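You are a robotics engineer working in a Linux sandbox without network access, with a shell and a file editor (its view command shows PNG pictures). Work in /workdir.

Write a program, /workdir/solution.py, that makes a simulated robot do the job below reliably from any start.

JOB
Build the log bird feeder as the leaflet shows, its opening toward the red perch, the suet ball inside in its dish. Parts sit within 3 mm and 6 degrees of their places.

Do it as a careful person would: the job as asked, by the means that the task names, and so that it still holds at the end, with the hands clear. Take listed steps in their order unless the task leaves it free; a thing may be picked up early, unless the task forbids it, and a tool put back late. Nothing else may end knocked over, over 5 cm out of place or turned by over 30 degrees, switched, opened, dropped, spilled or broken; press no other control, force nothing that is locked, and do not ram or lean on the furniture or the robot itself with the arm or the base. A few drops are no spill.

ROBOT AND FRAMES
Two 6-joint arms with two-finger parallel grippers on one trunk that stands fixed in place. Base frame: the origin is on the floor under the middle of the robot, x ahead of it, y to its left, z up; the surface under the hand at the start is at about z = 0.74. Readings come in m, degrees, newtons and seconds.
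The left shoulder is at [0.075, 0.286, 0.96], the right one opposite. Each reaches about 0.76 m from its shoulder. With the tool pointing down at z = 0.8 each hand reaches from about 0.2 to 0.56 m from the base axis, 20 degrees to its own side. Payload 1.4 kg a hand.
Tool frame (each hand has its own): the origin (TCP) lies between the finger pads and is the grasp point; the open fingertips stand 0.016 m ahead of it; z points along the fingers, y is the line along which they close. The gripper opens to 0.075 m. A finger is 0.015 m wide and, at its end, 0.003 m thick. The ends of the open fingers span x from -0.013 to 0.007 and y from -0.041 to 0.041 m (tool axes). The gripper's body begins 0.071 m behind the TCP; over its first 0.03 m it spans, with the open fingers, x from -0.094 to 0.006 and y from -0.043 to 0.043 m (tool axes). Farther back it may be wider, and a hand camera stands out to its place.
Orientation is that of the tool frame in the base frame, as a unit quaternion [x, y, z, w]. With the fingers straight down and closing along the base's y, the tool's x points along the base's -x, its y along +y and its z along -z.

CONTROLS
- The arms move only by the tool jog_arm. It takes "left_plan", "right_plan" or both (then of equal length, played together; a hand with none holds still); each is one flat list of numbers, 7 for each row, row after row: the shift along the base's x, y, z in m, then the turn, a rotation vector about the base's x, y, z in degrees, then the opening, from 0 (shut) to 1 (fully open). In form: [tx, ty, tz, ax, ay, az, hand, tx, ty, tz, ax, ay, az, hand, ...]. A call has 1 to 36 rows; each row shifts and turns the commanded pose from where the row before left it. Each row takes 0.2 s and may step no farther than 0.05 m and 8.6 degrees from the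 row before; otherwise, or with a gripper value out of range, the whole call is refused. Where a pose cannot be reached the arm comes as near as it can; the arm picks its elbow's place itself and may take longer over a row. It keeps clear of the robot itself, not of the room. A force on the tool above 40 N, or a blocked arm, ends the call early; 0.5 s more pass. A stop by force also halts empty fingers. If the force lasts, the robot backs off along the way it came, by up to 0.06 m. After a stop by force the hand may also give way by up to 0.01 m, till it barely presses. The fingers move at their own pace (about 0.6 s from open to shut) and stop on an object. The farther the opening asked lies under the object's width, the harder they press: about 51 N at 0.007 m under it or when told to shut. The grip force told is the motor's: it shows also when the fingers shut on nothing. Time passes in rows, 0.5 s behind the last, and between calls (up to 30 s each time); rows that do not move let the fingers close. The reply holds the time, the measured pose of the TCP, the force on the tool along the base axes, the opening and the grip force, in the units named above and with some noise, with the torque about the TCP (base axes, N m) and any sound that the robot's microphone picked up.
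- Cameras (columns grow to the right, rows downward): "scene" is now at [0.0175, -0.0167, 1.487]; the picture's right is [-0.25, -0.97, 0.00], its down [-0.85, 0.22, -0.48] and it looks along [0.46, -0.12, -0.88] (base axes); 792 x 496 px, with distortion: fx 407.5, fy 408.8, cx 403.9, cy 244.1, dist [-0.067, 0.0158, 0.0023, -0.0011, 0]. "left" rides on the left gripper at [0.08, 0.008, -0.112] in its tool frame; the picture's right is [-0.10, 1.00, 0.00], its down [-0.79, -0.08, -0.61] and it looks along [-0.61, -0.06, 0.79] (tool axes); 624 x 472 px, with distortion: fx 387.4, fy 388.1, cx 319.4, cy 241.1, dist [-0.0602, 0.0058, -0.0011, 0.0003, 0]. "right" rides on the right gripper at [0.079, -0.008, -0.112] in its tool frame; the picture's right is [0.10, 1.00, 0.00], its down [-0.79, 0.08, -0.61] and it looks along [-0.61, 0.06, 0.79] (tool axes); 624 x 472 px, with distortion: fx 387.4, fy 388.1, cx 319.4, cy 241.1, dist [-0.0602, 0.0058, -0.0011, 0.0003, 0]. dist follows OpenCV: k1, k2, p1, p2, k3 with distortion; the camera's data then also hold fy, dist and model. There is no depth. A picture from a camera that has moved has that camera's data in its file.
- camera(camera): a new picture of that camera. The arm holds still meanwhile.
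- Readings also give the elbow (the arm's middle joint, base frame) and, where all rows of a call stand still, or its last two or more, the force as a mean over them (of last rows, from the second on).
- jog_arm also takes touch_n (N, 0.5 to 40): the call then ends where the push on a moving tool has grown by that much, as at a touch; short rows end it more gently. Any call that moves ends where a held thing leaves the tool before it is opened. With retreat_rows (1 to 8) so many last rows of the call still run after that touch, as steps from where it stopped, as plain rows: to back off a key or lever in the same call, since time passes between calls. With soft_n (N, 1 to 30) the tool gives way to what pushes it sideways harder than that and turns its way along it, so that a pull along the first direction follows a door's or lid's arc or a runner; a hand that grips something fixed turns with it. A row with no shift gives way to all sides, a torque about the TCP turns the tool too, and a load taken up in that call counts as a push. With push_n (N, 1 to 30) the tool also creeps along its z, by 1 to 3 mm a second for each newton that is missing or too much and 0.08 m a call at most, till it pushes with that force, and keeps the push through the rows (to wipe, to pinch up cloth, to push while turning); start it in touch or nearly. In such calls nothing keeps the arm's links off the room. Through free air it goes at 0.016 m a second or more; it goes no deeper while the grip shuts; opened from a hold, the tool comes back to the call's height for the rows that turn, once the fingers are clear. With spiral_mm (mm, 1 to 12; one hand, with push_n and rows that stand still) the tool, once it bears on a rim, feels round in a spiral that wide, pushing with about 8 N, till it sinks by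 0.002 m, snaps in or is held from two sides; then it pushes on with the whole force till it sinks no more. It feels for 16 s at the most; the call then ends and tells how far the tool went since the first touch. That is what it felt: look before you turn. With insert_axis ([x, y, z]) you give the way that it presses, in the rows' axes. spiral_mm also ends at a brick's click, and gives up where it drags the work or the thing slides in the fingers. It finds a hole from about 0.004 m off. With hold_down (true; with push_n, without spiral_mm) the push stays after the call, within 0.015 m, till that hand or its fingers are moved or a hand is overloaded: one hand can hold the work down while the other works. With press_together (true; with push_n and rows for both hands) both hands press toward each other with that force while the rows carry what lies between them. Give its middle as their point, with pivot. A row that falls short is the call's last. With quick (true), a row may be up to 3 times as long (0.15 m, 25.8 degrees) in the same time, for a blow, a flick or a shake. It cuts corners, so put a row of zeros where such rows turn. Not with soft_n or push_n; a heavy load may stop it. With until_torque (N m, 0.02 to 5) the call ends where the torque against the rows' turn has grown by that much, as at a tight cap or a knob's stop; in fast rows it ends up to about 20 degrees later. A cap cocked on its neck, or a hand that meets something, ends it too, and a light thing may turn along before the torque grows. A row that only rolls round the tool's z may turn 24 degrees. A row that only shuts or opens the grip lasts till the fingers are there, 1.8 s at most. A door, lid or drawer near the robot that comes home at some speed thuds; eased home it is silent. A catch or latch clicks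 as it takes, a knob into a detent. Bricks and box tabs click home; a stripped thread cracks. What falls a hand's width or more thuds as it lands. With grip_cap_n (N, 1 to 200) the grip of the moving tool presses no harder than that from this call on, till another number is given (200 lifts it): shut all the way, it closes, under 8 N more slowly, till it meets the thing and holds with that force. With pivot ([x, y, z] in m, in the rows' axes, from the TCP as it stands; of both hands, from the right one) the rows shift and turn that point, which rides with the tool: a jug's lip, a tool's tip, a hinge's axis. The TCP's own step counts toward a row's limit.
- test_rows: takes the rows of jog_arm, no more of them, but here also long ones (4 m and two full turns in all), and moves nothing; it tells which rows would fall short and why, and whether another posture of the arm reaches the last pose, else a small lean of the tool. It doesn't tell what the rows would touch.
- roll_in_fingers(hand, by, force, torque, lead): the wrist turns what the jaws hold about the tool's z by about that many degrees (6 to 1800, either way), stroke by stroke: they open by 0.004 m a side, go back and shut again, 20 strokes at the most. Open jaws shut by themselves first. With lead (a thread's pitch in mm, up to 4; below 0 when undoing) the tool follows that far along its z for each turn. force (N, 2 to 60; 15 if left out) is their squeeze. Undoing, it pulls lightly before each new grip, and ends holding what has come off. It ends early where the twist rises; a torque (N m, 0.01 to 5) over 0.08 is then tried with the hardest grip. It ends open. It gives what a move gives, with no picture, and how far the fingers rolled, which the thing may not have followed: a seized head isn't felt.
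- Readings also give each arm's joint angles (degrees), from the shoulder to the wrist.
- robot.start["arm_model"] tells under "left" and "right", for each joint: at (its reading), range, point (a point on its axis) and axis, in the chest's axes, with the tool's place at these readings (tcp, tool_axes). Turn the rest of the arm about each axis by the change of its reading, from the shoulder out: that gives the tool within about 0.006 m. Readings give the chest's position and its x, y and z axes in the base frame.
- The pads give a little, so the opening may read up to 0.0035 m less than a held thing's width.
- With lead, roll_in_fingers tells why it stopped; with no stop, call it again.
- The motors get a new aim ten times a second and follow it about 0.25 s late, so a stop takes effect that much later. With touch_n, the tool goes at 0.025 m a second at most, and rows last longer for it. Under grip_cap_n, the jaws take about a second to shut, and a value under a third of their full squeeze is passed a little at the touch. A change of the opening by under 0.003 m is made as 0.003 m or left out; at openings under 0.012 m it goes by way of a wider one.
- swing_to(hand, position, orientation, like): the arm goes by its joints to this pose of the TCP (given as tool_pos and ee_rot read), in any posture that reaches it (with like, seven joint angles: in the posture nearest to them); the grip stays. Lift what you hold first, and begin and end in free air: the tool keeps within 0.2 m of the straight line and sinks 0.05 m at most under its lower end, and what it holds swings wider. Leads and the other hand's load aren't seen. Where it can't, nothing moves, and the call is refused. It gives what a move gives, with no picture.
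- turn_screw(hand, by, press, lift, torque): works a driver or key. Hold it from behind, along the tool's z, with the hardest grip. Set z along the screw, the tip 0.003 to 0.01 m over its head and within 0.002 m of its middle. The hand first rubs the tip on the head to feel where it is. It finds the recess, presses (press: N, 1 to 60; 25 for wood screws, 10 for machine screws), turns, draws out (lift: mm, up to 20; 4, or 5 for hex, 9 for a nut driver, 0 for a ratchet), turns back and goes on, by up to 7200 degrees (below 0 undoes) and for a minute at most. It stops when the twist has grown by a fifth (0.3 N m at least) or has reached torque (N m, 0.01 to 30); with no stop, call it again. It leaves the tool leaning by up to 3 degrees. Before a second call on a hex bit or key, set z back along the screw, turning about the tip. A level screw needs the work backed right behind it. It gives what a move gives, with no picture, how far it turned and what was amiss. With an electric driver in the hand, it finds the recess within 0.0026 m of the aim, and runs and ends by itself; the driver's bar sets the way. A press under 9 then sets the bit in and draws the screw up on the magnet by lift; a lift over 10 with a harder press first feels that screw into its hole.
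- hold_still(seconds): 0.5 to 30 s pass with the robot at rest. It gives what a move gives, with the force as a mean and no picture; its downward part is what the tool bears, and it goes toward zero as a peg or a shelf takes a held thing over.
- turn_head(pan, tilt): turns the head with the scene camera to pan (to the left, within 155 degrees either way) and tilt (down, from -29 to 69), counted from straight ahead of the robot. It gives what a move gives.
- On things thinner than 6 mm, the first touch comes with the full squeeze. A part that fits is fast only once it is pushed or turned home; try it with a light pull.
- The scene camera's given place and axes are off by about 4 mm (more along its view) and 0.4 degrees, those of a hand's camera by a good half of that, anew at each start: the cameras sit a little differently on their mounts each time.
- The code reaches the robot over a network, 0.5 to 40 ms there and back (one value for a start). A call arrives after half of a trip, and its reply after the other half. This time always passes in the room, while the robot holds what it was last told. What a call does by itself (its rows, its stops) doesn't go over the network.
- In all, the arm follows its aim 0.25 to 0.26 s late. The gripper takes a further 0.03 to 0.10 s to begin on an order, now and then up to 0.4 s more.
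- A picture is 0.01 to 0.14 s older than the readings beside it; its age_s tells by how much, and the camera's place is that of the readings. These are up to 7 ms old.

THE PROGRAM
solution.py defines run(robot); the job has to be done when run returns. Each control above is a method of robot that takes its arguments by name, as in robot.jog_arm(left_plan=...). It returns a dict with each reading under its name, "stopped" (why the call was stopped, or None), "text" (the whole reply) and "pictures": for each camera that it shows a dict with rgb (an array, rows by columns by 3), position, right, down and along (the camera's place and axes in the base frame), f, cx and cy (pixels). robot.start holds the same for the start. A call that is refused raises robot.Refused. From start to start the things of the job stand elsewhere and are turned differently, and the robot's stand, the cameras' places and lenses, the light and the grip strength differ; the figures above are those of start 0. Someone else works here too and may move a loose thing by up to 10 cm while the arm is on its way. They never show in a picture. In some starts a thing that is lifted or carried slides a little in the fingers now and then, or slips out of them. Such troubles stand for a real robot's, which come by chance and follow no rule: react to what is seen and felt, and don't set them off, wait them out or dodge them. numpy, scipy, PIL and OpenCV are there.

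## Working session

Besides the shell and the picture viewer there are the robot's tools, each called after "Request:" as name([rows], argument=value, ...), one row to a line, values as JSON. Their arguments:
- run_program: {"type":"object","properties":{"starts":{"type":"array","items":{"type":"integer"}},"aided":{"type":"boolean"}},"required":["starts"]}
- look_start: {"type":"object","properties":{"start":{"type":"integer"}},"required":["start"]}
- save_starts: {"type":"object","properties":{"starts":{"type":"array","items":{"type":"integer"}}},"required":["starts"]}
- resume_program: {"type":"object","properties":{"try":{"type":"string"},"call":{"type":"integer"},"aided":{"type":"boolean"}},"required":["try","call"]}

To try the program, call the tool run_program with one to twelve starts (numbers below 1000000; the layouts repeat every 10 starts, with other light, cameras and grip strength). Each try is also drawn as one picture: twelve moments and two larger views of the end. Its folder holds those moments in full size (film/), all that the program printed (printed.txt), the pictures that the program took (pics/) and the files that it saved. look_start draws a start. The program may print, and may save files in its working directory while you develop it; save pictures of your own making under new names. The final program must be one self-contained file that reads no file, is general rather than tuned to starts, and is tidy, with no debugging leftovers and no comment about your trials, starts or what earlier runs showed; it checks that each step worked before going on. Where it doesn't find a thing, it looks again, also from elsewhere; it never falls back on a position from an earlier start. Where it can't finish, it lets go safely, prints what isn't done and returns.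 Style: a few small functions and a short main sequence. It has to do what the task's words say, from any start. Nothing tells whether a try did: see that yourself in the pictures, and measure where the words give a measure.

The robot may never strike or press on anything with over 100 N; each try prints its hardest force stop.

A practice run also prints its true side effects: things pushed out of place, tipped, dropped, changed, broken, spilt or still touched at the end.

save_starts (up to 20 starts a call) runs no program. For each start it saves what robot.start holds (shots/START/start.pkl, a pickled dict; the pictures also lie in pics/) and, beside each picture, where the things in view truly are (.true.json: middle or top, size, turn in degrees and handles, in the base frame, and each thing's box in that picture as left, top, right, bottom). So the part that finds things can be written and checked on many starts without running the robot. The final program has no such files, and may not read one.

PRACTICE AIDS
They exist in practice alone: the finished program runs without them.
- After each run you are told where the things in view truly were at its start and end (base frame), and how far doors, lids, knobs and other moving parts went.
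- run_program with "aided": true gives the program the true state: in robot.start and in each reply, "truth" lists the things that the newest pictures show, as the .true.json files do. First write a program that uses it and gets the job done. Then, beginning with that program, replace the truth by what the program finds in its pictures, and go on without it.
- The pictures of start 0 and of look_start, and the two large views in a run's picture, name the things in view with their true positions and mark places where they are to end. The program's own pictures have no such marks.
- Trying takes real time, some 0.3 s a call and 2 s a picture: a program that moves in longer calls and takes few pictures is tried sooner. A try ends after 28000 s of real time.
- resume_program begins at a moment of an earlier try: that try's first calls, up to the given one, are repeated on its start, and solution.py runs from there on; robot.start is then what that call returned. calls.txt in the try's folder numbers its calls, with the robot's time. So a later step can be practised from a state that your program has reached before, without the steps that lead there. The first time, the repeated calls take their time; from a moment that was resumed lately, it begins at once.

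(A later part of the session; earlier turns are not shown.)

View /workdir/view/b.png

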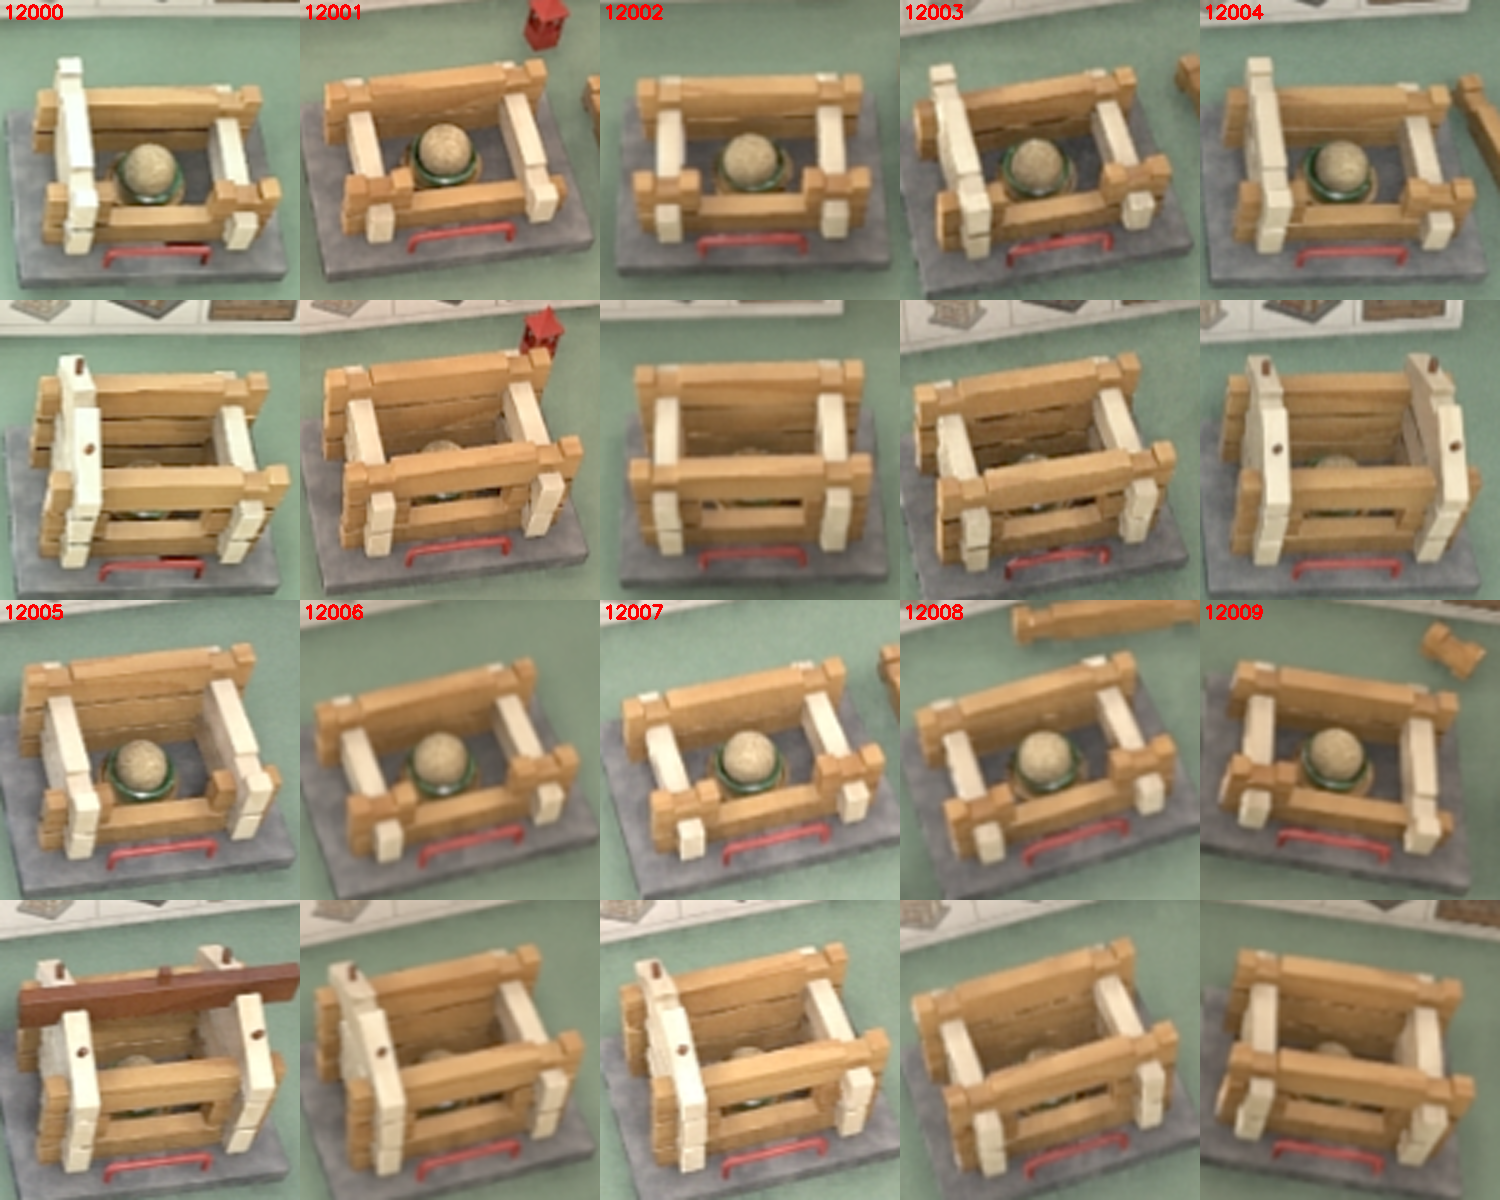

